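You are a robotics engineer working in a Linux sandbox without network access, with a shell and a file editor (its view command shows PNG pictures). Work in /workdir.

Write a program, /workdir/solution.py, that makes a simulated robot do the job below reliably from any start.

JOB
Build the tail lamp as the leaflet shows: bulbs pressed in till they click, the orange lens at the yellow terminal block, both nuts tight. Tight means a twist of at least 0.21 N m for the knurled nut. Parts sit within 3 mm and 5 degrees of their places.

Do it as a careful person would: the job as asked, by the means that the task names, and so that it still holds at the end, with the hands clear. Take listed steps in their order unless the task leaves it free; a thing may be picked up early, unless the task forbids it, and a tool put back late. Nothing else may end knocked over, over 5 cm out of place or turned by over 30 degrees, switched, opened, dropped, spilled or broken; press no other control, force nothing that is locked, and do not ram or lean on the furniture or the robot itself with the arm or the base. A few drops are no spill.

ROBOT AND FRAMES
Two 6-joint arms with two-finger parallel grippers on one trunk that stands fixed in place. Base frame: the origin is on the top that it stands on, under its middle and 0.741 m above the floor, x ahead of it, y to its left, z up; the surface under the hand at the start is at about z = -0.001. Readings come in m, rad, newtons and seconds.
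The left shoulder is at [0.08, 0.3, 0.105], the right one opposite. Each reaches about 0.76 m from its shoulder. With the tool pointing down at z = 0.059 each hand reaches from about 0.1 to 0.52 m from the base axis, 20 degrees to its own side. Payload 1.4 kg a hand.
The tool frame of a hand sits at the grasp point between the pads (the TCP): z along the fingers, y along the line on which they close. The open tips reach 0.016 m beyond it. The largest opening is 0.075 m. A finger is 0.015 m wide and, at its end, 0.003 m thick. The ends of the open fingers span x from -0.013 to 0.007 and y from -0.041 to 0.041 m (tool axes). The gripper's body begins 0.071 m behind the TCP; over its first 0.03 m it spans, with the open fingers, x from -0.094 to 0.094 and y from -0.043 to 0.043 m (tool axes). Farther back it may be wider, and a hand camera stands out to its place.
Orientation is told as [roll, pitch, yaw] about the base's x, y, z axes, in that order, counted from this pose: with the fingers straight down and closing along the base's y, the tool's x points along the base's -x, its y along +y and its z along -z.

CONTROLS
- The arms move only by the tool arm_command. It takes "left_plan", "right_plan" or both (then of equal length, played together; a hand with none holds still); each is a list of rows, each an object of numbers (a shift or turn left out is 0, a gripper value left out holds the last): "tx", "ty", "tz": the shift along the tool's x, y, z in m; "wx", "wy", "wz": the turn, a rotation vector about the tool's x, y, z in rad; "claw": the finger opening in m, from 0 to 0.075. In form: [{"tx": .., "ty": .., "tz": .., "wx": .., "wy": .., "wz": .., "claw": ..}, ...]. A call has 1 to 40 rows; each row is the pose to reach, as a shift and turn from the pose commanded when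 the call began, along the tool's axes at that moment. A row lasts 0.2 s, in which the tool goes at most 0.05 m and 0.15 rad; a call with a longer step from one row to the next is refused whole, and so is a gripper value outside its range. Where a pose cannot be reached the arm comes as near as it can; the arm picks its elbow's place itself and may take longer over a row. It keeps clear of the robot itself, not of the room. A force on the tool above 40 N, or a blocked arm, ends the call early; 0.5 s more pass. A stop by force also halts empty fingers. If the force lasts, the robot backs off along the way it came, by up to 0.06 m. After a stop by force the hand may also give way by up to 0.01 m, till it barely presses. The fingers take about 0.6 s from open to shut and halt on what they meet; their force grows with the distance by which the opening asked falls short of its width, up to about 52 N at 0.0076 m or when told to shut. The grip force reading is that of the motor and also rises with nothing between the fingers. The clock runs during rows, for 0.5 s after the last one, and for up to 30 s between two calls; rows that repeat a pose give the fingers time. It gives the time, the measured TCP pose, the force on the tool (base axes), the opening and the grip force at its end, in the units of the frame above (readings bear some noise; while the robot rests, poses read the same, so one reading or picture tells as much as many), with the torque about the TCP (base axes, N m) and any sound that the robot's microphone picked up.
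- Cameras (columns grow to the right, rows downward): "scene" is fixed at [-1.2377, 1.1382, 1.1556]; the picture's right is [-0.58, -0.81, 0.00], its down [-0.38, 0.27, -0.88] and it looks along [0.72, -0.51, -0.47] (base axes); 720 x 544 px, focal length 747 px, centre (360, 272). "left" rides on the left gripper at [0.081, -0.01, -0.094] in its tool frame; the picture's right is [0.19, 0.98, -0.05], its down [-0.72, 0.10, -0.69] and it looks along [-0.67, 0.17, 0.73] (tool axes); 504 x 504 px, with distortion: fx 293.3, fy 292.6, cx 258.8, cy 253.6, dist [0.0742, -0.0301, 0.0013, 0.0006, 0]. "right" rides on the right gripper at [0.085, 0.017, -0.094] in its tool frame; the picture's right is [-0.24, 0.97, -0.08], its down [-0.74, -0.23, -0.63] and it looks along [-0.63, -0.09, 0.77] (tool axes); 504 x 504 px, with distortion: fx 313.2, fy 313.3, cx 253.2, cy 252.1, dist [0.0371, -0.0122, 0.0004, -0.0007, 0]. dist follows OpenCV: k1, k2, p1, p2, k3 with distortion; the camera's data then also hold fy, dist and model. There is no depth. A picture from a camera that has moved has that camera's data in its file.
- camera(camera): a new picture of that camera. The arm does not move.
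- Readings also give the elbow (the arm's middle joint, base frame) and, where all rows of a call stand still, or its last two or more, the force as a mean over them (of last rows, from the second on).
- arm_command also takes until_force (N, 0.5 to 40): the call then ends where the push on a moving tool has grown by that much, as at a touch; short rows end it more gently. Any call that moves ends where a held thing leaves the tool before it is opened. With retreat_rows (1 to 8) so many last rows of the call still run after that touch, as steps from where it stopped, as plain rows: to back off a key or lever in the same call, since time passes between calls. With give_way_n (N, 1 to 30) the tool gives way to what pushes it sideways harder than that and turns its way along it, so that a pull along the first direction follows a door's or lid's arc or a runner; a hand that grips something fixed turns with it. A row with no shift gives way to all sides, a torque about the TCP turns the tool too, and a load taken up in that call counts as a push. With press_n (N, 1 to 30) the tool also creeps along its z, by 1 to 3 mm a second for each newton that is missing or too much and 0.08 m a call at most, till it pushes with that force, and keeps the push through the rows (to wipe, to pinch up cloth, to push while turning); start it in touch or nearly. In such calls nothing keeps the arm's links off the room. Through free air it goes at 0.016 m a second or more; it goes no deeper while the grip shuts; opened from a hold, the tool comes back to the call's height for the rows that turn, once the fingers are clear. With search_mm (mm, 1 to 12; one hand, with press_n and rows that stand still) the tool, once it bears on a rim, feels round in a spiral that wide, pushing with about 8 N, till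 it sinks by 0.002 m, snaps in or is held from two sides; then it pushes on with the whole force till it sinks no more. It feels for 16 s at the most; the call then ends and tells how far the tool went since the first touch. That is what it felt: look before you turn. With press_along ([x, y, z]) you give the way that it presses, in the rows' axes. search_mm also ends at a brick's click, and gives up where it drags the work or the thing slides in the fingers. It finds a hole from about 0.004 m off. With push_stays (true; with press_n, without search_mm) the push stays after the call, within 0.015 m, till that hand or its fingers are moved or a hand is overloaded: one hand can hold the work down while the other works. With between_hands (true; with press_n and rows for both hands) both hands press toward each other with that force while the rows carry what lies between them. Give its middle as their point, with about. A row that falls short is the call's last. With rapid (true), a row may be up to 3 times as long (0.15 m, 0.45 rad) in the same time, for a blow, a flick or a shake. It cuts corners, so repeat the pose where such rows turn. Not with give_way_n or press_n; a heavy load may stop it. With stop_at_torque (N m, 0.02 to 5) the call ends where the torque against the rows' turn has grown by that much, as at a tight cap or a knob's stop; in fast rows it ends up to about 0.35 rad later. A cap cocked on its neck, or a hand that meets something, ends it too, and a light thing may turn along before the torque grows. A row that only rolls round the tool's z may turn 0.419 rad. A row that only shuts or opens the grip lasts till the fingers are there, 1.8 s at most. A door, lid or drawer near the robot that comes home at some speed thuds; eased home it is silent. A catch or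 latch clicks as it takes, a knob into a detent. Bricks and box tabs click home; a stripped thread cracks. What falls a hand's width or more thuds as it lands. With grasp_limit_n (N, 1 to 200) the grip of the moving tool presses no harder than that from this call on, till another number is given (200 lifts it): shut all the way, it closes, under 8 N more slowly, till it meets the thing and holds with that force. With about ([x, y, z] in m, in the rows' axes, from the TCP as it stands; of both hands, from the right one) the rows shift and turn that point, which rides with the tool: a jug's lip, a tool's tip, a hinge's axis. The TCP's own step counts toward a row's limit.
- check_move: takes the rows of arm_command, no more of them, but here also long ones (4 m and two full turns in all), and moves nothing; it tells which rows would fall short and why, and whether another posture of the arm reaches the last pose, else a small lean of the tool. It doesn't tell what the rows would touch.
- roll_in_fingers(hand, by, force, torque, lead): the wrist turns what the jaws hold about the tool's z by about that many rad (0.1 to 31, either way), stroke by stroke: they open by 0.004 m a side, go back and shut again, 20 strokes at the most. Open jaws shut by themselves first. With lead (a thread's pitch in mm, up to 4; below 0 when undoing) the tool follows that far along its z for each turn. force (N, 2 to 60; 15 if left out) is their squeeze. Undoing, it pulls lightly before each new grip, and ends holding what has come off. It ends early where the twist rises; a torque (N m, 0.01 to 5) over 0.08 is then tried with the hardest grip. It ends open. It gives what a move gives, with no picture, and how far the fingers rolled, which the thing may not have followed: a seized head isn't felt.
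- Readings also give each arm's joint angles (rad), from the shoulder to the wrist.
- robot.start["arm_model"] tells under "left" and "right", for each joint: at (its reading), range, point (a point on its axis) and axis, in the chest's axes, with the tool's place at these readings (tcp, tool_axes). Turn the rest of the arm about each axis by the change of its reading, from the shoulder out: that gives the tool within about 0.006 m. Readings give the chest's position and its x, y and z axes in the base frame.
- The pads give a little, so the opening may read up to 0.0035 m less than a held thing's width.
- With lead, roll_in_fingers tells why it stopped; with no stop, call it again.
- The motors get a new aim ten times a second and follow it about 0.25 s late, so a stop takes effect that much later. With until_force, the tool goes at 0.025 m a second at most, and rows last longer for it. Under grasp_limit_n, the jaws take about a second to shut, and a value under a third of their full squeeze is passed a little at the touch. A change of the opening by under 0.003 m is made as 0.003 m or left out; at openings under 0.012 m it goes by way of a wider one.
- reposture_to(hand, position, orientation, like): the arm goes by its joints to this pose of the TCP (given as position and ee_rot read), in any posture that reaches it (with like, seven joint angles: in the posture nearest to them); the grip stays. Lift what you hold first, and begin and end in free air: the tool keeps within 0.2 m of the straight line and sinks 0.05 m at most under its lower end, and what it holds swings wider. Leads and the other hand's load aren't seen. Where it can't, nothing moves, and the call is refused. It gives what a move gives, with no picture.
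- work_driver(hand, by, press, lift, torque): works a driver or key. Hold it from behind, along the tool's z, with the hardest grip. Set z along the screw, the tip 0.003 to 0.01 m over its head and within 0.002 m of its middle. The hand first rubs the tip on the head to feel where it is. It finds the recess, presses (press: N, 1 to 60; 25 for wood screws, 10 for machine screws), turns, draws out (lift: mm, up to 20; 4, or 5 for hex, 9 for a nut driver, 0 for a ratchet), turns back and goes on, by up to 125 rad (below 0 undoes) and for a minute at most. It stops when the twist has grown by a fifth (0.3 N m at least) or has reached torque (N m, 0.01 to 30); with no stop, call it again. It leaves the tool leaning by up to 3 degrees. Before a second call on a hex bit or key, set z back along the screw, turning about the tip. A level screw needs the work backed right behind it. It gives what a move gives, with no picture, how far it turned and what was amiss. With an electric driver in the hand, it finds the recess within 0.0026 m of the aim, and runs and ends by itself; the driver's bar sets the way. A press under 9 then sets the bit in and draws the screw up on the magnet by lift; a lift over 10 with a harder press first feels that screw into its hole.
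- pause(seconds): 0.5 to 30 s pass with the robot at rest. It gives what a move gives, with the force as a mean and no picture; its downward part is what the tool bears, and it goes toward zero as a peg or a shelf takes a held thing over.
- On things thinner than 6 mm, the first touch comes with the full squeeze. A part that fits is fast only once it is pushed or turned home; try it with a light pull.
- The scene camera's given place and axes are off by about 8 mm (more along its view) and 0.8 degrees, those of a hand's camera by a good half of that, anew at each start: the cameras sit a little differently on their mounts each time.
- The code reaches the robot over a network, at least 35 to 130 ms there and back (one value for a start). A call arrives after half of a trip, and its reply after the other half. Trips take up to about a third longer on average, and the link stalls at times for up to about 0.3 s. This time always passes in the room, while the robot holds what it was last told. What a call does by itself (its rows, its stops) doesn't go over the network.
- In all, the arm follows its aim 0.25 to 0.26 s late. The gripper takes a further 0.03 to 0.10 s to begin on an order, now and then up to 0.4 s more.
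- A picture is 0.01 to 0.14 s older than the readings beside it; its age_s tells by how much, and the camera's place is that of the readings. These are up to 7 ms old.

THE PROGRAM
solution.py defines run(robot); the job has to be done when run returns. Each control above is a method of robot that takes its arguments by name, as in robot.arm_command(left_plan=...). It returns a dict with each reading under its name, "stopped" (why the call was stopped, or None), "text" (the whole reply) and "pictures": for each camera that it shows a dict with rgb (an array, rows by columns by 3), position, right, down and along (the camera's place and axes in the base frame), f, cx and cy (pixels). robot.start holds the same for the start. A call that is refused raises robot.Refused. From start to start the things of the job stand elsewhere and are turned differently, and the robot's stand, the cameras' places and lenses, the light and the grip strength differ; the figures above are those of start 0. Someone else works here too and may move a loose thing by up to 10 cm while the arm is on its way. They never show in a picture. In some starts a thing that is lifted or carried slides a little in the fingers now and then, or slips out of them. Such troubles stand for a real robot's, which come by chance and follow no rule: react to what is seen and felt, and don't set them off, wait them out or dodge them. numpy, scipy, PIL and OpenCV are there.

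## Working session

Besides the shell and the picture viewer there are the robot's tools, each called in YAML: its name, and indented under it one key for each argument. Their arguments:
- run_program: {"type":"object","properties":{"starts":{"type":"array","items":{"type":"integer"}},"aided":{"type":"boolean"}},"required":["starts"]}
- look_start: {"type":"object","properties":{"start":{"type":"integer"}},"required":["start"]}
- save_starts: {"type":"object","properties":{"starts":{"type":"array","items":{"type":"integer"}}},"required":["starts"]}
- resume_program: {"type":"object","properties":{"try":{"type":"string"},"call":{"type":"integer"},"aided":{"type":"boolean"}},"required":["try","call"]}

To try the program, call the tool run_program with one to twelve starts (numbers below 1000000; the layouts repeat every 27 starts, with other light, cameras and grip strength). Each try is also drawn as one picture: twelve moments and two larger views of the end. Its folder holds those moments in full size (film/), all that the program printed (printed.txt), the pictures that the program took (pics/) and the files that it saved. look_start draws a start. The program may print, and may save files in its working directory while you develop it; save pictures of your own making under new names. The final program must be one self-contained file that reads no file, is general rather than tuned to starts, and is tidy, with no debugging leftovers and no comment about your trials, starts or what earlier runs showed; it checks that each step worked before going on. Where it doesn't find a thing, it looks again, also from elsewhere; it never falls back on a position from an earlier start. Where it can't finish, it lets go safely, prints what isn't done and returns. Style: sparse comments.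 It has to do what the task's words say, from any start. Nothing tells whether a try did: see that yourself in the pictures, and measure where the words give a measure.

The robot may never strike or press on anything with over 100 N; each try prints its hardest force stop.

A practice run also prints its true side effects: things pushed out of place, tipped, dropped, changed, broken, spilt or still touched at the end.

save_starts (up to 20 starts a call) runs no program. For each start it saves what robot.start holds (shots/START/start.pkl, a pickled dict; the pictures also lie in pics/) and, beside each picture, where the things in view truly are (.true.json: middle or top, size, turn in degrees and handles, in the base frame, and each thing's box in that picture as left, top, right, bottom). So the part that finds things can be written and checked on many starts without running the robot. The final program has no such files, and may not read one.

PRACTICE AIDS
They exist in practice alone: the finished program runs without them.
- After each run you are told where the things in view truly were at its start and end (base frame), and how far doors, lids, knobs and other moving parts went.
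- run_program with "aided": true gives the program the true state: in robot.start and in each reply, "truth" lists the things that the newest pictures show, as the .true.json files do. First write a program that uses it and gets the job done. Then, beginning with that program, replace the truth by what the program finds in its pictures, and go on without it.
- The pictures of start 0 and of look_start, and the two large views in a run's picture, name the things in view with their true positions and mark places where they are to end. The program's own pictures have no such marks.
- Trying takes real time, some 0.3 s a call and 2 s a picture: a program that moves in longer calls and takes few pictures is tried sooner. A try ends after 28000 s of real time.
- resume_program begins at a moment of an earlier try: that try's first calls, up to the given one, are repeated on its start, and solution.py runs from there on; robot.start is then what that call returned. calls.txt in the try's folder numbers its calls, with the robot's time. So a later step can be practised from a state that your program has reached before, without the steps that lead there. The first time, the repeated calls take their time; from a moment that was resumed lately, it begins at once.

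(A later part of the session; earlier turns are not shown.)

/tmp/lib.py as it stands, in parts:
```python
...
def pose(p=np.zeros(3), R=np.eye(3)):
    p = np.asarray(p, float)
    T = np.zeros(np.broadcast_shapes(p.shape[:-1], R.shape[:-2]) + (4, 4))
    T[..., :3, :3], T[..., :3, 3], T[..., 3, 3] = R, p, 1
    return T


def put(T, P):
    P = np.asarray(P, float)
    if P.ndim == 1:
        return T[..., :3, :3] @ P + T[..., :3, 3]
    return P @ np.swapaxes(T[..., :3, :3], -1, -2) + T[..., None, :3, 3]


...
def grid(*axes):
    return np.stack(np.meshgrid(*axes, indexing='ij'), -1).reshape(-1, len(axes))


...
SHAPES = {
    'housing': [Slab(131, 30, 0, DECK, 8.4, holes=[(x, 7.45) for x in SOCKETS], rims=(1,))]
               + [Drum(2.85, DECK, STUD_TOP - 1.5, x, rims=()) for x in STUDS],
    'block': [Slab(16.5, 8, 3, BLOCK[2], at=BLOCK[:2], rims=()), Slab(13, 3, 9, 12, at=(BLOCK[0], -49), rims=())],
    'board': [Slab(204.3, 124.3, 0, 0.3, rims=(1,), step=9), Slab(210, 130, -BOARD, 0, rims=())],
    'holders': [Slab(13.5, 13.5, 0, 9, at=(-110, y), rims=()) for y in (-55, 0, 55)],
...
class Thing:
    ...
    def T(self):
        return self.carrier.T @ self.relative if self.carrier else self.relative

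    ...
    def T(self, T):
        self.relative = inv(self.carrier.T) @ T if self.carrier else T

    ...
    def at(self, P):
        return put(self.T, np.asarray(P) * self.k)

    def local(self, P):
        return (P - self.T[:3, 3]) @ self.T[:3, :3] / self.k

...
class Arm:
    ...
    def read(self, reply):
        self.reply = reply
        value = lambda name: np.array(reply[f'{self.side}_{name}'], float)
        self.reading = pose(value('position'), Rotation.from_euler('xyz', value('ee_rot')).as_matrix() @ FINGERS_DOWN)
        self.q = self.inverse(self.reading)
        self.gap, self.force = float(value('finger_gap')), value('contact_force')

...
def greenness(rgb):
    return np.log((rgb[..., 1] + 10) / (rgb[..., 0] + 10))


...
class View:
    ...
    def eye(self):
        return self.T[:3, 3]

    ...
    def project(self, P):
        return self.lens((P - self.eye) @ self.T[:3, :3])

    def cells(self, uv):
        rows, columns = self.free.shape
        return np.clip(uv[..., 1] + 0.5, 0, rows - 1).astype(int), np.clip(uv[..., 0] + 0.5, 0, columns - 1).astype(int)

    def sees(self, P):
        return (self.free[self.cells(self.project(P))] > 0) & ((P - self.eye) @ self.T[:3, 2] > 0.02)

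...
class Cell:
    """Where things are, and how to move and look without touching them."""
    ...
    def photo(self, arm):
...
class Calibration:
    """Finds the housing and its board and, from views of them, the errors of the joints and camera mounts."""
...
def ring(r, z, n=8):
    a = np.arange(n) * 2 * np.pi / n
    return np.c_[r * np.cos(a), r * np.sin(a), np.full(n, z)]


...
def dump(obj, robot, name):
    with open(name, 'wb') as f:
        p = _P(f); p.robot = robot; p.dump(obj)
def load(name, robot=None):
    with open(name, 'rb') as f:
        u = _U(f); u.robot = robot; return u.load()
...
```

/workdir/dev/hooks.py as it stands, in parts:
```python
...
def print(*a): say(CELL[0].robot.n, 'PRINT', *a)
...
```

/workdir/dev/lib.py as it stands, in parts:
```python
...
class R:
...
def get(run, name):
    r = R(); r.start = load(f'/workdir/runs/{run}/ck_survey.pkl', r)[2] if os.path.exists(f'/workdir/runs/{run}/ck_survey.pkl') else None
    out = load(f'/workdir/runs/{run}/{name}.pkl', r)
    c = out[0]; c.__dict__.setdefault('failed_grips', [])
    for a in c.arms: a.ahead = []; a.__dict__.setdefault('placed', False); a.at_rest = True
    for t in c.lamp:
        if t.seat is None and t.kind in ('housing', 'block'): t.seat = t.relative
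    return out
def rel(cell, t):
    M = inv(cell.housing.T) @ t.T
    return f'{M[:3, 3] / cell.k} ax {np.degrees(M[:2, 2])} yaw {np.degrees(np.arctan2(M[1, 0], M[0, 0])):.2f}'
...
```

View /workdir/v/a.jpg

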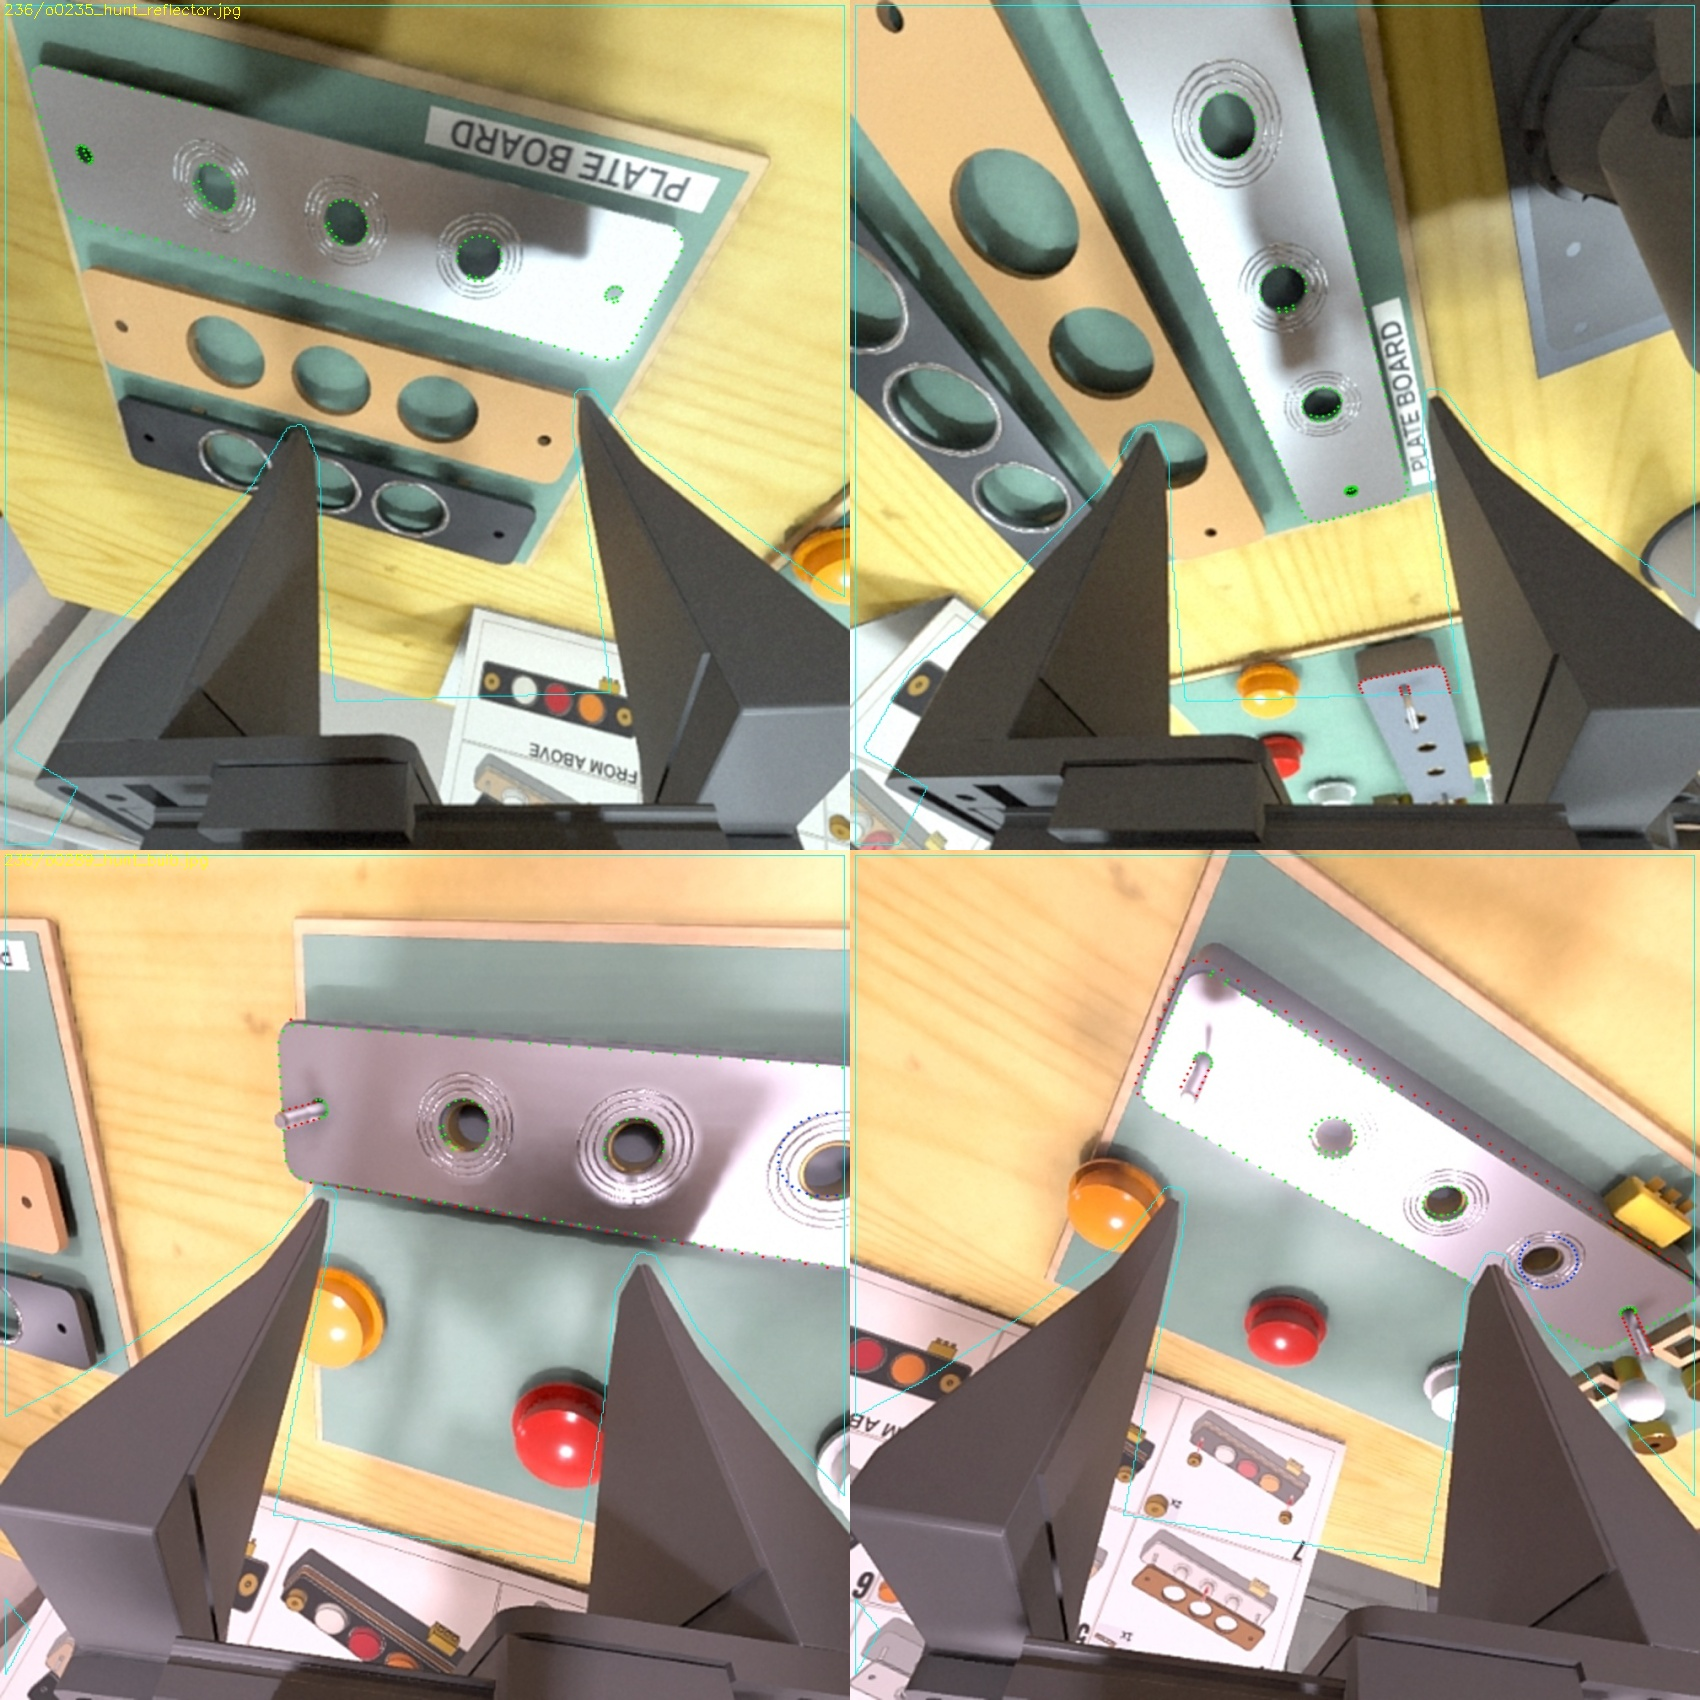

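```bash
cd /workdir/dev; cat > t71.py <<'E'
from lib import *
import glob
for f in sorted(glob.glob('/workdir/runs/0[345]*/ck_survey.pkl')):
    run = f.split('/')[-2]
    if run < '038': continue
    c = get(run, 'ck_survey')[0]
    print(run, f'{c.k*1e3:.3f}', rel(c, c.board).replace('ax [0. 0.]', ''), len(c.things), c.board.local(c.leaflet.T[:3, 3]))
E
python3 t71.py | sed 's/ax \[[^]]*\]//' ; sed -n '/def find_housing/,/def landmarks/p' ../src/e_cell.py | tail -36
```

```text
038_start164 0.984 [-70.12  64.62  -0.  ]  yaw 0.03 16 [223.07 197.43  -6.96]
038_start165 0.989 [-70.06  65.25  -0.  ]  yaw -0.02 16 [216.16 194.15  -5.02]
038_start166 0.935 [-69.72  65.22  -0.  ]  yaw -0.07 16 [248.54 213.13  -4.61]
038_start167 0.995 [-70.09  65.09  -0.  ]  yaw 0.05 16 [234.52 196.73  -5.86]
038_start168 1.028 [-70.    65.16  -0.  ]  yaw -0.01 16 [211.4  188.53  -6.51]
038_start169 0.942 [-70.    65.06  -0.  ]  yaw 0.05 16 [146.52 207.07  -5.44]
038_start170 0.959 [-69.77  65.12  -0.  ]  yaw -0.00 16 [228.16 198.7   -5.16]
038_start171 0.943 [-69.7   65.11  -0.  ]  yaw 0.01 16 [232.46 203.31  -4.49]
038_start172 0.928 [-69.81  65.17  -0.  ]  yaw -0.01 16 [260.34 208.04  -5.11]
038_start173 1.071 [-70.12  65.11  -0.  ]  yaw 0.04 16 [218.95 179.33  -5.77]
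038_start174 1.054 [-69.85  65.2   -0.  ]  yaw -0.00 16 [185.75 178.08  -5.2 ]
039_start175 1.070 [-70.03  65.    -0.  ]  yaw -0.01 16 [187.33 184.41  -6.76]
039_start176 0.984 [-70.05  65.09  -0.  ]  yaw -0.03 16 [213.87 203.8   -6.43]
039_start177 0.988 [-69.68  65.18  -0.  ]  yaw 0.00 16 [222.55 195.71  -6.02]
039_start178 0.945 [-70.01  65.23  -0.  ]  yaw 0.02 16 [221.34 202.94  -5.28]
039_start179 1.076 [-70.09  65.23  -0.  ]  yaw 0.00 16 [200.49 181.2   -5.97]
039_start180 1.027 [-69.99  65.01  -0.  ]  yaw -0.01 16 [242.44 186.18  -5.11]
039_start181 0.958 [-70.    65.01  -0.  ]  yaw 0.02 16 [247.   208.83  -5.41]
039_start183 0.942 [-69.84  65.06  -0.  ]  yaw -0.05 16 [202.87 212.22  -5.12]
041_start184 1.035 [-70.19  65.25  -0.  ]  yaw 0.00 15 [218.14 180.77  -5.5 ]
041_start185 1.049 [-70.25  65.36  -0.  ]  yaw 0.01 16 [207.67 184.65  -5.65]
041_start186 1.023 [-70.01  65.15   0.01]  yaw 0.03 16 [246.41 192.08  -5.51]
041_start193 0.935 [-70.15  65.38   0.01]  yaw 0.02 16 [246.99 211.38  -6.82]
041_start194 0.994 [-69.94  65.26   0.01]  yaw 0.02 16 [234.98 196.57  -5.51]
041_start196 0.945 [-70.13  65.17  -0.  ]  yaw 0.02 16 [147.89 209.12  -6.75]
041_start198 0.944 [-69.97  65.16   0.02]  yaw 0.04 16 [232.46 203.32  -5.25]
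041_start201 1.052 [-70.15  65.34  -0.  ]  yaw -0.01 16 [185.22 184.15  -4.94]
045_start187 1.008 [-70.04  65.18   0.02]  yaw 0.02 16 [217.35 189.88  -5.36]
045_start188 0.972 [-69.95  65.21   0.02]  yaw 0.03 16 [240.22 200.14  -6.22]
045_start189 1.036 [-70.03  65.22   0.02]  yaw 0.01 16 [151.32 191.3   -6.  ]
045_start190 1.065 [-70.18  65.29  -0.  ]  yaw 0.02 16 [216.41 179.79  -6.38]
045_start191 0.987 [-69.97  65.41   0.  ]  yaw -0.02 16 [222.38 196.44  -6.78]
045_start199 0.926 [-69.96  65.21   0.02]  yaw 0.02 16 [260.89 208.91  -5.62]
045_start204 0.983 [-70.09  65.24   0.01]  yaw 0.04 16 [223.24 196.45  -6.02]
045_start205 0.946 [-70.17  65.3   -0.  ]  yaw 0.03 16 [221.4  202.96  -5.3 ]
053_start215 0.974 [-70.1   65.27   0.01]  yaw 0.01 16 [240.01 199.5   -5.99]
053_start219 0.988 [-69.89  65.24   0.03]  yaw 0.00 16 [215.9  194.7   -5.87]
053_start222 1.026 [-70.09  65.22   0.01]  yaw 0.02 16 [208.43 187.4   -5.36]
053_start224 0.959 [-70.16  65.25  -0.  ]  yaw 0.04 16 [228.58 200.24  -5.7 ]
053_start227 1.066 [-69.94  65.19   0.03]  yaw 0.03 16 [219.84 180.78  -5.8 ]
053_start229 1.069 [-70.15  65.22   0.  ]  yaw 0.00 16 [188.04 184.57  -6.75]
053_start230 0.983 [-70.29  65.21  -0.01]  yaw 0.04 16 [213.95 203.25  -5.67]
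053_start232 0.943 [-70.17  65.21  -0.  ]  yaw 0.02 16 [221.19 203.68  -5.99]
054_start233 1.078 [-70.04  65.3   -0.  ]  yaw 0.01 16 [200.45 180.68  -5.75]
054_start234 1.024 [-70.09  65.28   0.01]  yaw 0.04 16 [242.27 188.1   -6.21]
054_start235 0.960 [-70.21  65.28  -0.  ]  yaw 0.04 16 [246.73 208.31  -5.11]
054_start236 1.052 [36.79 65.37 -0.01]  yaw -0.02 11 [ 48.09 182.61  -6.24]
054_start237 0.947 [-70.2  65.3  -0. ]  yaw 0.04 16 [203.58 214.57  -6.72]
054_start238 1.033 [-70.17  65.29   0.  ]  yaw 0.03 15 [218.13 180.35  -5.3 ]
054_start239 1.050 [-69.92  65.27   0.02]  yaw -0.01 16 [207.7  183.94  -5.63]
054_start240 1.024 [-70.16  65.25  -0.  ]  yaw 0.02 16 [249.05 197.32  -4.08]
            for housing.T in best_of(guesses, 8):
                starts += [M @ housing.T for M in likely_motions([housing], [view], [], doubt, housing.pivot, count=2)]
            if best_fit(housing, starts, [view], [], doubt) > 0.6 and support(housing, [view], [])[1] > 120:
                cell.housing = housing
                cell.things.append(housing)
                self.origin = pose(housing.T[:3, 3], about(Z, np.arctan2(housing.T[1, 0], housing.T[0, 0])))
                cell.leaflet = cell.add('leaflet', self.origin @ pose([0.05, 0.235, -0.01], about(X, LEAFLET_LEAN)))
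                self.views.append(view)
                self.record(view)
                return self.solve()
        raise Setback('the housing was not found')

    def find_board(self):
        cell = self.cell
        views = [view for view, *_ in self.sightings]
        board, mat, guesses = Thing('board', cell.housing.T, cell.k), SHAPES['board'][0], []
        places = cell.housing.at(grid(np.arange(-120, 120, 4), np.arange(-120, 120, 4), (0,)))
        for yaw in np.radians(np.arange(-9, 10, 3)):
            poses, scores = pose(places, about(Z, yaw) @ cell.housing.T[:3, :3]), 0
            inner, outer = (put(poses, (mat.P + d * mat.N)[::3] * cell.k) for d in (-6, 6))
            for view in views:
                a, b = (greenness(view.image[view.cells(view.project(P))]) for P in (inner, outer))
                scores = scores + (np.clip(a - b, -0.2, 0.2) * view.sees(outer) * view.sees(inner)).sum(1)
            guesses.append((scores.max(), poses[scores.argmax()]))
        board.T = max(guesses, key=lambda guess: guess[0])[1]
        for view in self.views:
            view.T = view.arm.tool_at(view.q) @ view.arm.mount
        doubts = {board: spread(0.005, 0, 0, 0.03), **dict.fromkeys(self.views, spread(0.003, 0.003, 0.012, 0.012))}
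        fit([cell.housing, board], self.views, cell.things, doubts, (9, 7, 5, 3, 2))
        if support(board, views, cell.things)[0] < 0.4:
            raise Setback('the board was not found')
        cell.board = board
        cell.things.append(board)

    @property
    def landmarks(self):
```

```bash
cd /workdir; grep -l -i "replay" dev/*.py; head -12 runs/054_start236/calls.txt | cut -c1-150; ls runs/054_start236/pics | head -12 | tr '\n' ' '; cat runs/054_start236/pics/$(ls runs/054_start236/pics | grep json | sed -n 4p) | head -c 600; grep -n "RNG =" src/*.py; cat src/d_vision.py
```

```text
dev/replay.py
1 0.1 s check_move
2 7.9 s arm_command
3 8.9 s pause
4 9.0 s camera
5 9.8 s check_move
6 11.7 s arm_command
7 11.9 s check_move
8 13.8 s arm_command
9 14.9 s pause
10 15.9 s pause
11 16.0 s camera
12 16.3 s check_move
000_left.json 000_left.png 000_right.json 000_right.png 000_scene.json 000_scene.png 005_left.json 005_left.png 013_left.json 013_left.png 020_left.json 020_left.png {"position": [0.204, 0.1635, 0.3105], "right": [-0.0071, -0.9986, 0.0531], "down": [-0.99, 0.0145, 0.14], "along": [-0.1406, -0.0516, -0.9888], "f": 331.3, "cx": 259.5, "cy": 247.8, "fy": 332.3, "dist": [0.0073, -0.0044, 0.0001, -0.0013, 0], "model": "radial", "age_s": 0.129}src/a_geom.py:16:RNG = np.random.default_rng(0)
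# ---------------------------------------------------------------- pictures

def greenness(rgb):
    return np.log((rgb[..., 1] + 10) / (rgb[..., 0] + 10))


def looks(tint, rgb):
    r, g, b = np.moveaxis(rgb, -1, 0)
    value = rgb.max(-1)
    saturation, warmth = 1 - (rgb.min(-1) + 1) / (value + 1), (g - b) / np.maximum(r - b, 1)
    return {'white': (saturation < 0.3) & (value > 80),
            'red': (r == value) & (saturation > 0.45) & (warmth < 0.22),
            'orange': (saturation > 0.45) & (warmth > 0.25) & (warmth < 0.9),
            'brass': (saturation > 0.3) & (warmth > 0.3) & (warmth < 1.4),
            'cork': (saturation > 0.3) & (warmth > 0.2) & (warmth < 0.9) & (value > 75),
            'black': (saturation < 0.3) | (value < 75)}[tint]


class View:
    """One picture with its camera. T takes camera coordinates to the base frame."""
    BINS = 8

    def __init__(self, picture):
        self.rgb = np.ascontiguousarray(picture['rgb'])
        self.focal = np.array([picture['f'], picture.get('fy', picture['f'])])
        self.centre = np.array([picture['cx'], picture['cy']]) - 0.5
        self.distortion = [float(v) for v in picture.get('dist', np.zeros(5))]
        axes = np.column_stack([picture['right'], picture['down'], picture['along']])
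        self.T = pose(picture['position'], Rotation.from_matrix(axes).as_matrix())
        self.image = cv2.GaussianBlur(self.rgb.astype(np.float32), (0, 0), 0.7)
        self.free = np.zeros(self.rgb.shape[:2], np.uint8)
        self.free[3:-3, 3:-3] = 1
        self.maps, self.distances = {}, None

    @property
    def eye(self):
        return self.T[:3, 3]

    pivot = eye

    def lens(self, C):
        depth = np.maximum(C[..., 2], 1e-3)
        x, y = C[..., 0] / depth, C[..., 1] / depth
        k1, k2, p1, p2, k3 = self.distortion
        r = np.minimum(x * x + y * y, 2.2)
        gain = 1 + r * (k1 + r * (k2 + r * k3)) + 2 * np.clip(p1 * y + p2 * x, -0.01, 0.01)
        return np.stack([x * gain + p2 * r, y * gain + p1 * r], -1) * self.focal + self.centre

    def project(self, P):
        return self.lens((P - self.eye) @ self.T[:3, :3])

    def cells(self, uv):
        rows, columns = self.free.shape
        return np.clip(uv[..., 1] + 0.5, 0, rows - 1).astype(int), np.clip(uv[..., 0] + 0.5, 0, columns - 1).astype(int)

    def sees(self, P):
        return (self.free[self.cells(self.project(P))] > 0) & ((P - self.eye) @ self.T[:3, 2] > 0.02)

    def colours(self, uv):
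        uv = uv.astype(np.float32)
        flat = uv.reshape(-1, uv.shape[-2], 2)
        return cv2.remap(self.image, flat, None, cv2.INTER_LINEAR, borderMode=cv2.BORDER_REPLICATE).reshape(
            uv.shape[:-1] + (3,))

    def blank(self, P, margin):
        """Leaves out what the convex hull of the points covers."""
        P = P[(P - self.eye) @ self.T[:3, 2] > 0.02]
        if len(P) > 2:
            hull = cv2.convexHull(np.clip(self.project(P), -3000, 3000).round().astype(np.int32))
            cv2.fillConvexPoly(self.free, hull, 0)
            cv2.polylines(self.free, [hull], True, 0, 2 * margin)

    def edge_distances(self):
        if self.distances is None:
            root = 16 * np.sqrt(cv2.GaussianBlur(self.image, (0, 0), 0.7) + 8)
            gx, gy = (cv2.Sobel(root, cv2.CV_32F, *order, scale=0.125) for order in ((1, 0), (0, 1)))
            xx, yy, xy = (cv2.transform(a * b, np.ones((1, 3))) for a, b in ((gx, gx), (gy, gy), (gx, gy)))
            normal, strength = 0.5 * np.arctan2(2 * xy, xx - yy), np.sqrt(xx + yy)
            floor = max(2.0, 3.0 * float(np.percentile(strength[::4, ::4], 30)))
            parts = [(20 * strength * f(normal)).astype(np.int16) for f in (np.cos, np.sin)]
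            found = cv2.Canny(*parts, 20 * floor, 34 * floor, L2gradient=True) > 0
            slot = np.floor(normal / np.pi * self.BINS).astype(int) % self.BINS
            self.distances = np.array([np.minimum(8 * cv2.distanceTransform(
                np.uint8(~(found & ((slot == b) | (slot == (b - 1) % self.BINS)))), cv2.DIST_L2, 3), 255)
                for b in range(self.BINS)], np.uint8)
        return self.distances

    def edge_map(self, blur):
        """For each edge direction: how near an edge is, less what chance would give round about."""
        if blur not in self.maps:
            table = (120 * np.exp(-0.5 * (np.arange(256) / 8 / blur) ** 2)).astype(np.uint8)
            size = int(16 + 10 * blur)
            near = [cv2.LUT(d, table) for d in self.edge_distances()]
            self.maps[blur] = np.array([m.view(np.int8) - cv2.blur(m, (size, size)).view(np.int8) for m in near])
        return self.maps[blur]

    def normals(self, P, tangent):
        uv = self.project(P)
        t = unit(self.project(P + 2e-4 * tangent) - uv)
        return uv, np.stack([-t[..., 1], t[..., 0]], -1)

    def evidence(self, uv, normal, blur):
        slot = np.round(np.arctan2(normal[..., 1], normal[..., 0]) / np.pi * self.BINS).astype(int) % self.BINS
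        cells = self.cells(uv)
        return self.edge_map(blur)[(slot, *cells)] * self.free[cells] / 120

    def match(self, P, tangent, reach, green_inside=False):
        """The likeliest picture edge across each model point: its place, normal and weight."""
        uv, normal = self.normals(P, tangent)
        steps = np.arange(-reach - 1, reach + 1.01, 0.5)
        across = uv[:, None] + normal[:, None] * steps[:, None]
        sideways = normal[:, None, ::-1] * [1, -1]
        profile = sum(self.colours(across + k * sideways) for k in (-1, 0, 1)) / 3
        slope = norm(profile[:, 2:] - profile[:, :-2], axis=2)
        slope *= 8 / np.sqrt(profile.mean((1, 2)) + 8)[:, None]
        inner = slope[:, 1:-1]
        merit = np.sqrt(inner) * np.exp(-0.8 * (steps[2:-2] / reach) ** 2)
        merit *= (inner >= slope[:, :-2]) & (inner > slope[:, 2:]) & (inner > 2)
        if green_inside:
            green = greenness(profile)
            merit *= green[:, :-4] - green[:, 4:] > 0.08
        best, rows = merit.argmax(1), np.arange(len(P))
        a, b, c = (slope[rows, best + i] for i in range(3))
        found = merit[rows, best] > 0
        shift = np.where(found, steps[best + 2] + 0.25 * (a - c) / np.minimum(a - 2 * b + c, -1e-6), 0)
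        return uv + normal * shift[:, None], normal, found * np.minimum(b / 6, 1)


def unhidden(view, P, things):
    keep = np.ones(len(P), bool)
    if len(P):
        middle = P.mean(0)
        spread = norm(P - middle, axis=1).max()
        for thing in things:
            if to_segment(thing.pivot, view.eye, middle) < thing.reach + spread:
                keep &= ~thing.hides(view.eye, P)
    return keep


def outline(thing, view, scene):
    """The edge points that the view shows, except where they graze something in front."""
    P, tangent = thing.edges(view.eye)
    keep = view.sees(P)
    P, tangent = P[keep], tangent[keep]
    aside = np.cross(tangent, P - view.eye)
    aside = 0.008 * aside + 0.002 * unit(aside)
    others = [other for other in scene if other is not thing and other.T[2, 3] > thing.T[2, 3] - 0.002]
    keep = unhidden(view, np.vstack([P + aside, P - aside]), others).reshape(2, -1).all(0)
    keep &= unhidden(view, P, [other for other in scene if other is not thing])
    return P[keep], tangent[keep]


def agreement(thing, views, scene):
    """The visible points of the thing's outline, and how far the pictures bear out each."""
    pieces = [(np.zeros((0, 3)), np.zeros(0))]
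    for view in views:
        P, tangent = outline(thing, view, scene)
        if len(P):
            target, normal, weight = view.match(P, tangent, 2, thing.kind == 'board')
            near = np.abs(((view.project(P) - target) * normal).sum(1)) < 0.9
            if thing.kind == 'bulb':
                local = thing.local(P)
                within = view.cells(view.project(thing.at(local * [0.65, 0.65, 0.7] + 2 * Z)))
                near &= looks('brass', view.image[within]) | (local[:, 2] > 16)
            pieces.append((P, np.minimum(1.5 * weight, 1) * near))
    return joined(pieces)


def support(thing, views, scene):
    """The share of the thing's visible outline that the pictures bear out, and its number of points."""
    good = agreement(thing, views, scene)[1]
    return good.sum() / (len(good) + 4), len(good)


def joint_support(things, views, scene):
    shares, counts = np.array([support(thing, views, scene) for thing in things]).T
    return shares @ counts / (counts.sum() + 10), counts.sum()


def tint_share(tint, P, views, scene):
    """For each point: the share of the views showing it in which it has that tint, and their number."""
    votes = counts = np.zeros(len(P))
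    for view in views:
        shown = view.sees(P)
        shown[shown] = unhidden(view, P[shown], scene)
        votes, counts = votes + shown * looks(tint, view.image[view.cells(view.project(P))]), counts + shown
    return votes / np.maximum(counts, 1), counts


def spread(shift, rise, tilt, yaw):
    return np.diag([shift, shift, rise, tilt, tilt, yaw]) ** 2 + 1e-12 * np.eye(6)


def fit(things, views, scene, doubts, reaches=(5, 3, 2, 1.5), noise=0.7):
    """Moves the things and cameras named in doubts, within their covariances, so that outlines meet edges.

    Returns the covariance that is left for each.
    """
    slots = {body: slice(6 * i, 6 * i + 6) for i, body in enumerate(doubts)}
    prior, moved = block_diag(*map(inv, doubts.values())), np.zeros(6 * len(slots))
    for stage, reach in enumerate(reaches):
        if stage % 2 == 0:
            outlines = [(thing, view, *outline(thing, view, scene)) for thing in things for view in views]
            outlines = [(thing, view, thing.local(P), T @ thing.T[:3, :3]) for thing, view, P, T in outlines if len(P)]
        matches = [view.match(thing.at(P), T @ thing.T[:3, :3].T, reach, thing.kind == 'board')
                   for thing, view, P, T in outlines]
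        for _ in range(3):
            A, b = prior.copy(), -prior @ moved
            for (thing, view, local, _), (target, normal, weight) in zip(outlines, matches):
                P = thing.at(local)
                values = ((view.project(P + 1e-5 * np.eye(4, 3)[:, None]) - target) * normal).sum(-1)
                miss, slope = values[3], (values[:3] - values[3]).T / 1e-5
                weight = weight / (1 + (miss / max(0.45, reach / 4)) ** 2) ** (1 + (reach <= 2)) / noise ** 2
                blocks = [(slots[body], sign * np.c_[slope, np.cross(P - body.pivot, slope)])
                          for body, sign in ((thing, 1), (thing.carrier, 1), (view, -1)) if body in slots]
                for rows, J in blocks:
                    b[rows] -= J.T @ (weight * miss)
                    for columns, K in blocks:
                        A[rows, columns] += J.T @ (weight[:, None] * K)
            step = np.linalg.solve(A, b)
            moved += step
            for body, slot in slots.items():
                body.T = twist(step[slot], body.pivot) @ body.T
    covariance = inv(A)
    return {body: covariance[slot, slot] for body, slot in slots.items()}


def rate(motions, outlines, blur):
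    """How well the outlines would meet picture edges after each of the motions."""
    total = np.zeros(len(motions))
    for view, P, tangent in outlines:
        thin = len(P) // 90 + 1
        P, tangent = P[::thin], tangent[::thin]
        for first in range(0, len(motions), 2000):
            M = motions[first:first + 2000]
            uv, normal = view.normals(put(M, P), tangent @ np.swapaxes(M[:, :3, :3], 1, 2))
            total[first:first + 2000] += thin * view.evidence(uv, normal, blur).sum(1)
    return total


def best_of(rated, count):
    return [entry for _, entry in sorted(rated, key=lambda pair: -pair[0])[:count]]


def peaks(places, scores, apart, count):
    order, chosen = np.argsort(-scores)[:4000], []
    while len(order) and len(chosen) < count:
        chosen.append(order[0])
        order = order[norm(places[order] - places[order[0]], axis=1) > apart]
    return chosen


def likely_motions(things, views, scene, doubt, pivot, draws=2500, count=5):
    """Random search for the common motions of the things that bring them onto picture edges."""
    outlines = []
    for view in views:
        P, tangent = joined([thing.edges(view.eye) for thing in things])
        uv = view.project(P)
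        keep = (np.abs(uv - view.centre) < view.centre + 40).all(1)
        keep &= unhidden(view, P, scene)
        if keep.any():
            outlines.append((view, P[keep], tangent[keep]))
    root = np.linalg.cholesky(doubt)
    x = RNG.normal(size=(draws, 6)) @ root.T
    marks = things[0].pivot + things[0].reach * np.vstack([np.eye(3), -np.eye(3)])
    places = views[0].project(put(twist(x, pivot), marks)).reshape(draws, -1)
    found = []
    for best in x[peaks(places, rate(twist(x, pivot), outlines, 4), 16, count)]:
        for size, blur in ((0.3, 4), (0.15, 4), (0.1, 1.5), (0.05, 1.5)):
            near = best + size * np.r_[np.zeros((1, 6)), RNG.normal(size=(120, 6))] @ root.T
            best = near[rate(twist(near, pivot), outlines, blur).argmax()]
        found.append(twist(best, pivot))
    return found


def best_fit(thing, starts, views, scene, doubt):
    """Fits the thing from each start, leaves it at the best result and returns its support."""
    results = []
    for thing.T in starts:
        fit([thing], views, scene, {thing: doubt})
        share, count = support(thing, views, scene)
        results.append(((share - 0.25) * count, share, thing.T))
    _, share, thing.T = max(results, key=lambda result: result[0])
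    return share


def orient_bulb(bulb, axes, views, scene):
    """With the glass where it is: the likeliest poses among those with these axes, by the look of the brass base."""
    scene, start, glass, results = [other for other in scene if other is not bulb], bulb.T, bulb.pivot, []
    for axis in axes:
        bulb.T = pose(glass - GLASS * bulb.k * axis, swing(start[:3, 2], axis) @ start[:3, :3])
        spots = bulb.at(grid((-3, 3), (-3, 3), (3, 7, 11)))
        shares, counts = tint_share('brass', spots, views, [Thing('glass', pose(glass), 1.15 * bulb.k)] + scene)
        edges = sum(view.evidence(*view.normals(*outline(bulb, view, scene)), 1.5).sum() for view in views)
        results.append(((shares @ counts + 2) / (counts.sum() + 4) * (edges + 1), bulb.T))
    bulb.T = start
    return best_of(results, 3)


def track(thing, views, scene, doubt, **search):
    others = [other for other in scene if other is not thing]
    motions = likely_motions([thing], views, others, doubt, thing.pivot, **search)
    return best_fit(thing, [thing.T] + [M @ thing.T for M in motions], views, scene, doubt)


def sweep(thing, places, views, scene, blur, tile=0.06):
    """How well the thing, turned as it is, would meet picture edges with its origin at each of the places."""
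    scores, counts, start = np.zeros(len(places)), np.zeros(len(places)), thing.T
    tiles = np.floor(places[:, :2] / tile) @ [1000, 1]
    for key in np.unique(tiles):
        members = np.flatnonzero(tiles == key)
        middle = places[members].mean(0)
        thing.T = pose(middle, start[:3, :3])
        for view in views:
            if not view.sees(places[members]).any() and thing.reach < tile:
                continue
            P, tangent = thing.edges(view.eye)
            thin = len(P) // (40 if thing.reach < 0.05 else 90) + 1
            P, normal = P[::thin], view.normals(P[::thin], tangent[::thin])[1]
            shown = members[unhidden(view, places[members] - middle + thing.pivot, scene)]
            uv = view.project(P + (places[shown] - middle)[:, None])
            scores[shown] += view.evidence(uv, normal, blur).sum(1) / len(P)
            counts[shown] += view.free[view.cells(uv)].mean(1)
    thing.T = start
    return scores / (counts + 0.7)


def scan(thing, places, turns, views, scene, blur, tile):
    """For each of the turns, the few places that suit the thing best, as pairs of score and pose."""
    start, guesses = thing.T, []
    for R in turns:
        thing.T = pose(R=R)
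        scores = sweep(thing, places, views, scene, blur, tile)
        guesses += [(scores[i], pose(places[i], R)) for i in peaks(places[:, :2], scores, 0.022, 5)]
    thing.T = start
    return guesses
```

```bash
cd /workdir; cat dev/replay.py; cat dev/dbg.py
```

```text
from lib import *
import glob
def replay(run,ck,last,show=True):
    cell=get(run,f'ck_{ck}')[0]; H=Hands(cell); arm=[a for a in cell.arms if a.held][0]
    for a in cell.arms: a.placed=False
    for f in sorted(glob.glob(f'../runs/{run}/d*_obs.pkl')):
        n=int(f[-12:-8])
        if not ck<n<=last: continue
        c,views,t,a=get(run,f[-13:-4]); V={}
        for v in views:
            b=getattr(cell,v.arm.side)
            if np.abs(b.q-v.arm.q).max()>0.002: b.placed=False
            b.q,b.play,b.gap=v.arm.q,v.arm.play,v.arm.gap; v.arm=b; v.T=b.tool@b.mount; V[b]=v
        arm.held.T=arm.tool@arm.grip; cell.photo=lambda b:V[b]
        H.observe(arm)
        lamp=np.array([[support(x,[v],cell.things) for x in cell.lamp] for v in views]); s=(lamp[...,0]*lamp[...,1]).sum(1)/lamp[...,1].sum(1)
        if show: print(n,rel(cell,arm.held)[:42],'H',cell.housing.T[:2,3]*1e3,s,[twist_of(b.trim,b.tool[:3,3])[:3]*1e3 for b in cell.arms])
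    return cell,views
if __name__=='__main__': replay(sys.argv[1],int(sys.argv[2]),int(sys.argv[3]))

# ======== dev only
import pickle, time, os, sys, traceback
np.set_printoptions(suppress=True, linewidth=200, precision=2)
def overlay(view, things, scene, scale=2, crop=None):
    im = cv2.resize(np.uint8(view.rgb[..., ::-1]), None, fx=scale, fy=scale, interpolation=cv2.INTER_CUBIC)
    im = (255 * (im / 255.) ** 0.8).astype(np.uint8)
    m = cv2.resize(view.free, None, fx=scale, fy=scale, interpolation=cv2.INTER_NEAREST)
    cv2.drawContours(im, cv2.findContours(m, cv2.RETR_LIST, cv2.CHAIN_APPROX_SIMPLE)[0], -1, (255, 255, 0), 1)
    for t in things:
        P, _ = outline(t, view, scene)
        col = {'housing': (0, 0, 255), 'board': (255, 0, 255), 'leaflet': (255, 0, 255)}.get(t.kind, (255, 60, 0) if t.reach < .05 else (0, 255, 0))
        for p in view.project(P): cv2.circle(im, tuple(np.round(((p + .5) * scale - .5) * 16).astype(int)), 16, col, -1, cv2.LINE_AA, 4)
    if crop is not None:
        c = np.clip(view.project(crop[0]), 0, 503) * scale
        im = cv2.getRectSubPix(im, (crop[1], crop[1]), (float(c[0]), float(c[1])))
    return im
def _vget(self):
    d = dict(self.__dict__); d['maps'] = {}; d['distances'] = None; d.pop('image'); d['free'] = np.packbits(d['free']); return d
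def _vset(self, d):
    self.__dict__.update(d); self.image = cv2.GaussianBlur(self.rgb.astype(np.float32), (0, 0), 0.7); self.free = np.unpackbits(self.free).reshape(self.rgb.shape[:2])
View.__getstate__, View.__setstate__ = _vget, _vset
class _P(pickle.Pickler):
    def persistent_id(self, o):
        if o is self.robot: return 'robot'
        if isinstance(o, type) and globals().get(o.__name__) is o and o.__module__ == View.__module__: return 'cls:' + o.__name__
class _U(pickle.Unpickler):
    def persistent_load(self, k): return self.robot if k == 'robot' else globals()[k[4:]]
def dump(obj, robot, name):
    with open(name, 'wb') as f:
        p = _P(f); p.robot = robot; p.dump(obj)
def load(name, robot=None):
    with open(name, 'rb') as f:
        u = _U(f); u.robot = robot; return u.load()
def say(*a):
    with open('log.txt', 'a') as f: f.write(' '.join(map(str, a)) + '\n')
def _tset(self, d):
    if 'T' in d: d['relative'] = d.pop('T'); d['carrier'] = None
    self.seat = None; self.__dict__.update(d); self.shape = SHAPES[self.kind]
Thing.__setstate__ = _tset
```

```bash
cd /workdir/dev; cat > tape.py <<'E'
from lib import *
import glob, json
def tape(run):
    d = f'/workdir/runs/{run}'
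    r = R(); r.start = load(f'{d}/ck_survey.pkl', r)[2]
    log = pickle.load(open(f'{d}/calls.pkl', 'rb'))
    calls = [int(l.split()[0]) for l in open(f'{d}/calls.txt') if l.split()[-1] == 'camera']
    pics = sorted((f for f in glob.glob(f'{d}/pics/*.png') if '/000_' not in f), key=lambda f: int(f.split('/')[-1].split('_')[0]))
    shots = iter(zip(calls, pics)); cell = Cell(r); cell.n = 0
    def look(arm, *a, **k):
        while True:
            n, f = next(shots)
            if arm.side in f: break
        cell.n = n
        before = [e for e in log if e[0] < n]
        for a in cell.arms:
            q = a.q; a.read(before[-1][3]); a.trim = np.eye(4); a.placed = False; a.at_rest = True
            if a is arm: a.play = -a.PLAY * np.tanh((a.q - q) / 0.01)
        p = json.load(open(f[:-3] + 'json')); p['rgb'] = cv2.imread(f)[..., ::-1]
        r.camera = lambda camera: {'pictures': {camera: p}}
        return cell.photo(arm)
    cell.look, cell.park = look, lambda arm: None
    return cell
E
cat > t72.py <<'E'
from tape import *
class Done(Exception): pass
def stop(self): raise Done
Calibration.find_board = stop
os.makedirs('/tmp/cal', exist_ok=True)
for run in sys.argv[1:]:
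    try:
        cell = tape(run); cal = Calibration(cell); cal.run()
    except Done:
        del cell.look, cell.park; dump((cell, cal), cell.robot, f'/tmp/cal/{run}.pkl'); print(run, len(cal.sightings), end='; ', flush=True)
    except Exception as e: print(run, repr(e))
E
R=$(cd ../runs; ls -d 04[15]_* 05[34]_*); (python3 t72.py $(echo "$R" | sed -n '1~2p') & python3 t72.py $(echo "$R" | sed -n '2~2p'); wait)
```

```text
041_start185 9; 041_start184 10; 041_start193 11; 041_start186 9; 041_start196 9; 041_start194 9; 041_start201 9; 041_start198 10; 045_start188 9; 045_start187 9; 045_start190 9; 045_start189 9; 045_start199 10; 045_start191 10; 045_start205 9; 045_start204 9; 053_start219 9; 053_start215 9; 053_start224 10; 053_start222 9; 053_start229 9; 053_start227 10; 053_start232 9; 053_start230 10; 054_start234 9; 054_start233 10; 054_start236 9; 054_start235 9; 054_start238 9; 054_start237 10; 054_start240 9; 054_start239 8; 
```

```bash
cd /workdir/dev; cat > t73.py <<'E'
from lib import *
import glob
for f in sorted(glob.glob('/tmp/cal/*.pkl')):
    cell, cal = load(f, R())
    views = [v for v, *_ in cal.sightings]; mat = SHAPES['board'][0]
    xs = np.arange(-122, 122, 4)
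    places = cell.housing.at(grid(xs, (65,), (0,)))
    poses, s1, s2 = pose(places, cell.housing.T[:3, :3]), 0, 0
    inner, outer = (put(poses, (mat.P + d * mat.N)[::3] * cell.k) for d in (-6, 6))
    A = []; B = []; W = []
    for view in views:
        a, b = (greenness(view.image[view.cells(view.project(P))]) for P in (inner, outer))
        w = view.sees(outer) * view.sees(inner)
        s1 = s1 + (np.clip(a - b, -0.2, 0.2) * w).sum(1)
        A.append(a); B.append(b); W.append(w)
    A, B, W = map(np.array, (A, B, W))
    s2 = ((np.clip(A - B, -.2, .2) - 0.1) * W).sum((0, 2))
    s3 = (((np.clip(A - B, -.2, .2) - 0.1) * W).sum(0) / (W.sum(0) + 1)).sum(1)
    far = np.abs(xs + 70) > 12
    print(f[9:-4], *[f'| {xs[s.argmax()]} {s[~far].max():.1f} {s[far].max():.1f}' for s in (s1, s2, s3)])
E
python3 t73.py
```

```text
041_start184 | -70 30.2 22.7 | -70 8.7 0.1 | -70 1.9 0.1
041_start185 | -70 36.4 26.3 | -70 13.7 4.5 | -70 2.3 0.2
041_start186 | -74 21.5 18.0 | -74 4.6 0.8 | -74 0.9 -0.2
041_start193 | -70 38.4 27.8 | -70 14.2 3.0 | -70 2.7 0.2
041_start194 | -70 35.9 25.4 | -70 11.3 1.5 | -70 2.2 -0.1
041_start196 | -70 35.4 28.2 | -70 11.3 4.3 | -70 2.3 0.5
041_start198 | -70 34.7 22.3 | -70 9.4 -3.4 | -66 1.8 -0.2
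041_start201 | -66 23.0 15.8 | -66 7.2 1.1 | -66 2.1 0.5
045_start187 | -70 30.0 23.0 | -70 7.9 0.5 | -70 1.7 0.1
045_start188 | -70 33.5 22.4 | -70 13.3 2.1 | -70 2.4 0.2
045_start189 | -70 24.2 17.0 | -70 7.3 -0.7 | -70 1.3 -0.4
045_start190 | -70 28.3 22.2 | -74 5.4 1.0 | -74 1.1 -0.3
045_start191 | -70 18.1 11.5 | -70 -3.6 -10.1 | -70 -0.4 -2.0
045_start199 | -70 40.2 27.1 | -70 14.4 1.1 | -70 2.7 0.4
045_start204 | -74 29.7 22.1 | -74 10.1 2.9 | -70 2.3 0.7
045_start205 | -66 35.0 26.4 | -66 8.3 0.1 | -66 1.5 -0.2
053_start215 | -66 32.9 21.6 | -66 11.0 -0.3 | -66 2.2 -0.2
053_start219 | -70 30.5 21.7 | -70 9.9 -0.5 | -70 2.1 -0.2
053_start222 | -70 34.8 26.0 | -74 14.2 5.1 | -74 3.0 0.7
053_start224 | -70 42.0 30.5 | -70 14.2 4.5 | -70 2.2 0.2
053_start227 | -70 30.6 24.0 | -70 11.2 4.6 | -70 2.3 0.6
053_start229 | -70 31.8 26.2 | -70 11.0 3.6 | -70 2.1 0.5
053_start230 | -70 35.3 23.6 | -70 11.5 0.3 | -70 2.3 -0.1
053_start232 | -70 31.8 23.2 | -70 9.1 0.1 | -70 1.7 -0.2
054_start233 | -74 49.5 31.5 | -74 20.7 5.2 | -74 3.2 0.4
054_start234 | -66 27.6 21.2 | -66 10.6 4.8 | -66 2.4 0.5
054_start235 | -70 43.9 29.5 | -70 16.7 4.6 | -70 2.9 0.3
054_start236 | 42 21.0 21.3 | -70 5.6 5.4 | -70 1.3 0.8
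054_start237 | -66 29.9 22.9 | -66 6.9 -0.3 | -66 1.2 -0.3
054_start238 | -70 27.8 21.3 | -70 8.7 2.0 | -70 2.2 0.4
054_start239 | -70 30.4 23.0 | -70 10.8 1.7 | -70 2.0 0.1
054_start240 | -66 24.7 18.7 | -66 8.6 3.2 | -66 1.6 -0.0
```

```bash
cd /workdir/dev; cat > t73.py <<'E'
from lib import *
import glob
for f in sorted(glob.glob('/tmp/cal/*.pkl')):
    cell, cal = load(f, R())
    views = [v for v, *_ in cal.sightings]; mat = SHAPES['board'][0]
    xs = np.arange(-122, 122, 4)
    places = cell.housing.at(grid(xs, (65,), (0,)))
    poses = pose(places, cell.housing.T[:3, :3])
    inner, outer = (put(poses, (mat.P + d * mat.N)[::3] * cell.k) for d in (-6, 6))
    A = []; B = []; W = []
    for view in views:
        a, b = (greenness(view.image[view.cells(view.project(P))]) for P in (inner, outer))
        w = view.sees(outer) * view.sees(inner)
        A.append(a); B.append(b); W.append(w)
    A, B, W = map(np.array, (A, B, W))
    D = (np.clip(A - B, -.2, .2) * W).sum(0); W = W.sum(0)
    S = mat.N[::3] @ ring(1, 0, 4).T > 0.5
    s1 = (D / (W + 1)).sum(1)
    s2 = (D @ S / (W @ S + 5)).sum(1) * 10
    s3 = (D @ S / (W @ S + 5)).min(1) * 10
    far = np.abs(xs + 70) > 12
    print(f[9:-4], *[f'| {xs[s.argmax()]} {s[~far].max():.1f} {s[far].max():.1f}' for s in (s1, s2, s3)], (W @ S)[13], (D @ S / (W @ S + 5))[13])
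E
python3 t73.py | awk 'NR%3==1 || /236|191|186/'
```

```text
041_start184 | -70 5.9 4.0 | -70 5.4 3.3 | -70 0.8 0.3 [62 61 22 70] [0.08 0.18 0.16 0.12]
041_start186 | -74 4.6 3.4 | -70 4.3 3.2 | -70 0.9 0.3 [42 58 13 57] [0.12 0.12 0.09 0.1 ]
041_start193 | -70 7.0 4.6 | -70 5.8 3.4 | -70 1.2 0.1 [54 88 26 74] [0.12 0.16 0.15 0.15]
041_start198 | -66 6.0 3.9 | -70 5.1 2.9 | -70 1.1 0.1 [81 61 18 93] [0.12 0.17 0.11 0.11]
045_start188 | -70 6.1 4.1 | -70 5.9 3.5 | -66 1.3 0.2 [68 37 15 82] [0.14 0.17 0.13 0.16]
045_start191 | -70 3.8 2.2 | -70 3.4 1.9 | -66 0.4 0.2 [57 61 23 76] [0.08 0.1  0.12 0.03]
045_start205 | -66 6.0 4.3 | -66 4.8 3.0 | -74 0.5 0.1 [60 89 38 84] [0.05 0.15 0.14 0.13]
053_start222 | -74 7.1 4.8 | -74 6.1 3.5 | -74 1.2 0.3 [53 75 15 64] [0.12 0.17 0.15 0.17]
053_start229 | -70 6.1 4.7 | -70 5.3 3.9 | -70 0.9 0.4 [59 46 14 89] [0.09 0.14 0.12 0.18]
054_start233 | -74 7.7 4.8 | -74 6.5 3.4 | -70 1.5 0.1 [63 93 43 86] [0.15 0.15 0.17 0.17]
054_start236 | -70 4.6 4.4 | -70 4.7 4.4 | 38 0.6 0.7 [49 30  8 65] [0.06 0.14 0.11 0.16]
054_start239 | -70 5.9 4.3 | -70 5.5 3.5 | -70 1.2 0.4 [63 54 11 68] [0.13 0.15 0.12 0.15]
```

```bash
cd /workdir/dev; cat > t73.py <<'E'
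from lib import *
import glob
for f in sorted(glob.glob('/tmp/cal/*.pkl')):
    cell, cal = load(f, R())
    views = [v for v, *_ in cal.sightings]; mat = SHAPES['board'][0]
    xs = np.arange(-122, 122, 4)
    places = cell.housing.at(grid(xs, (65,), (0,)))
    poses = pose(places, cell.housing.T[:3, :3]); out = []
    for depths in ((6,), (6, 40), (6, 30, 60), (6, 50, 6, 25)):
        depth = np.resize(depths, (len(mat.P[::2]), 1))
        inner, outer = (put(poses, (mat.P[::2] + d * mat.N[::2]) * cell.k) for d in (-depth, depth)); s = 0
        for view in views:
            a, b = (greenness(view.image[view.cells(view.project(P))]) for P in (inner, outer))
            s = s + (np.clip(a - b, -.2, .2) * view.sees(outer) * view.sees(inner)).sum(1)
        out.append(s)
    far = np.abs(xs + 70) > 20
    print(f[9:-4], *[f'| {xs[s.argmax()]} {s[~far].max():.1f} {s[far].max():.1f} {s[xs > 0].max():.1f}' for s in out])
E
python3 t73.py | awk 'NR%3==1 || /236|191|186/'
```

```text
041_start184 | -70 44.2 33.2 33.2 | -70 36.2 31.2 26.2 | -70 33.7 31.1 22.4 | -74 39.2 31.9 26.0
041_start186 | -70 33.9 25.4 25.4 | -74 25.7 22.8 19.4 | -74 23.6 20.2 18.1 | -70 25.7 20.6 18.3
041_start193 | -70 55.5 40.8 40.7 | -70 51.3 44.3 30.8 | -66 48.6 42.2 28.3 | -74 50.7 43.7 33.6
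041_start198 | -66 51.6 34.4 31.6 | -66 49.9 41.5 32.0 | -66 45.8 40.6 29.3 | -66 50.6 38.9 30.8
045_start188 | -70 49.8 33.5 33.5 | -66 47.4 37.4 30.7 | -70 43.8 38.1 28.2 | -70 46.8 34.8 28.7
045_start191 | -70 25.3 15.4 14.3 | -66 27.6 23.9 17.7 | -66 31.5 28.0 18.0 | -70 30.3 23.2 18.1
045_start205 | -66 52.0 39.2 35.1 | -66 47.3 43.5 30.6 | -74 44.7 41.0 27.6 | -74 45.4 42.4 31.3
053_start222 | -70 51.6 36.8 36.5 | -70 43.3 36.1 27.9 | -74 41.9 33.9 23.7 | -70 45.4 35.5 27.3
053_start229 | -70 48.0 40.6 40.6 | -66 37.8 35.7 29.9 | -70 33.2 31.2 22.4 | -70 38.8 34.1 28.4
054_start233 | -74 72.1 46.9 43.6 | -74 62.8 50.2 35.8 | -74 55.6 44.2 28.9 | -74 64.9 48.1 38.3
054_start236 | 38 30.7 31.0 31.0 | -70 24.1 21.4 20.6 | -74 20.8 20.8 17.1 | -70 23.6 21.5 21.3
054_start239 | -70 44.5 34.3 34.3 | -70 39.0 33.5 28.9 | -70 36.6 30.6 24.5 | -70 39.7 31.2 27.9
```

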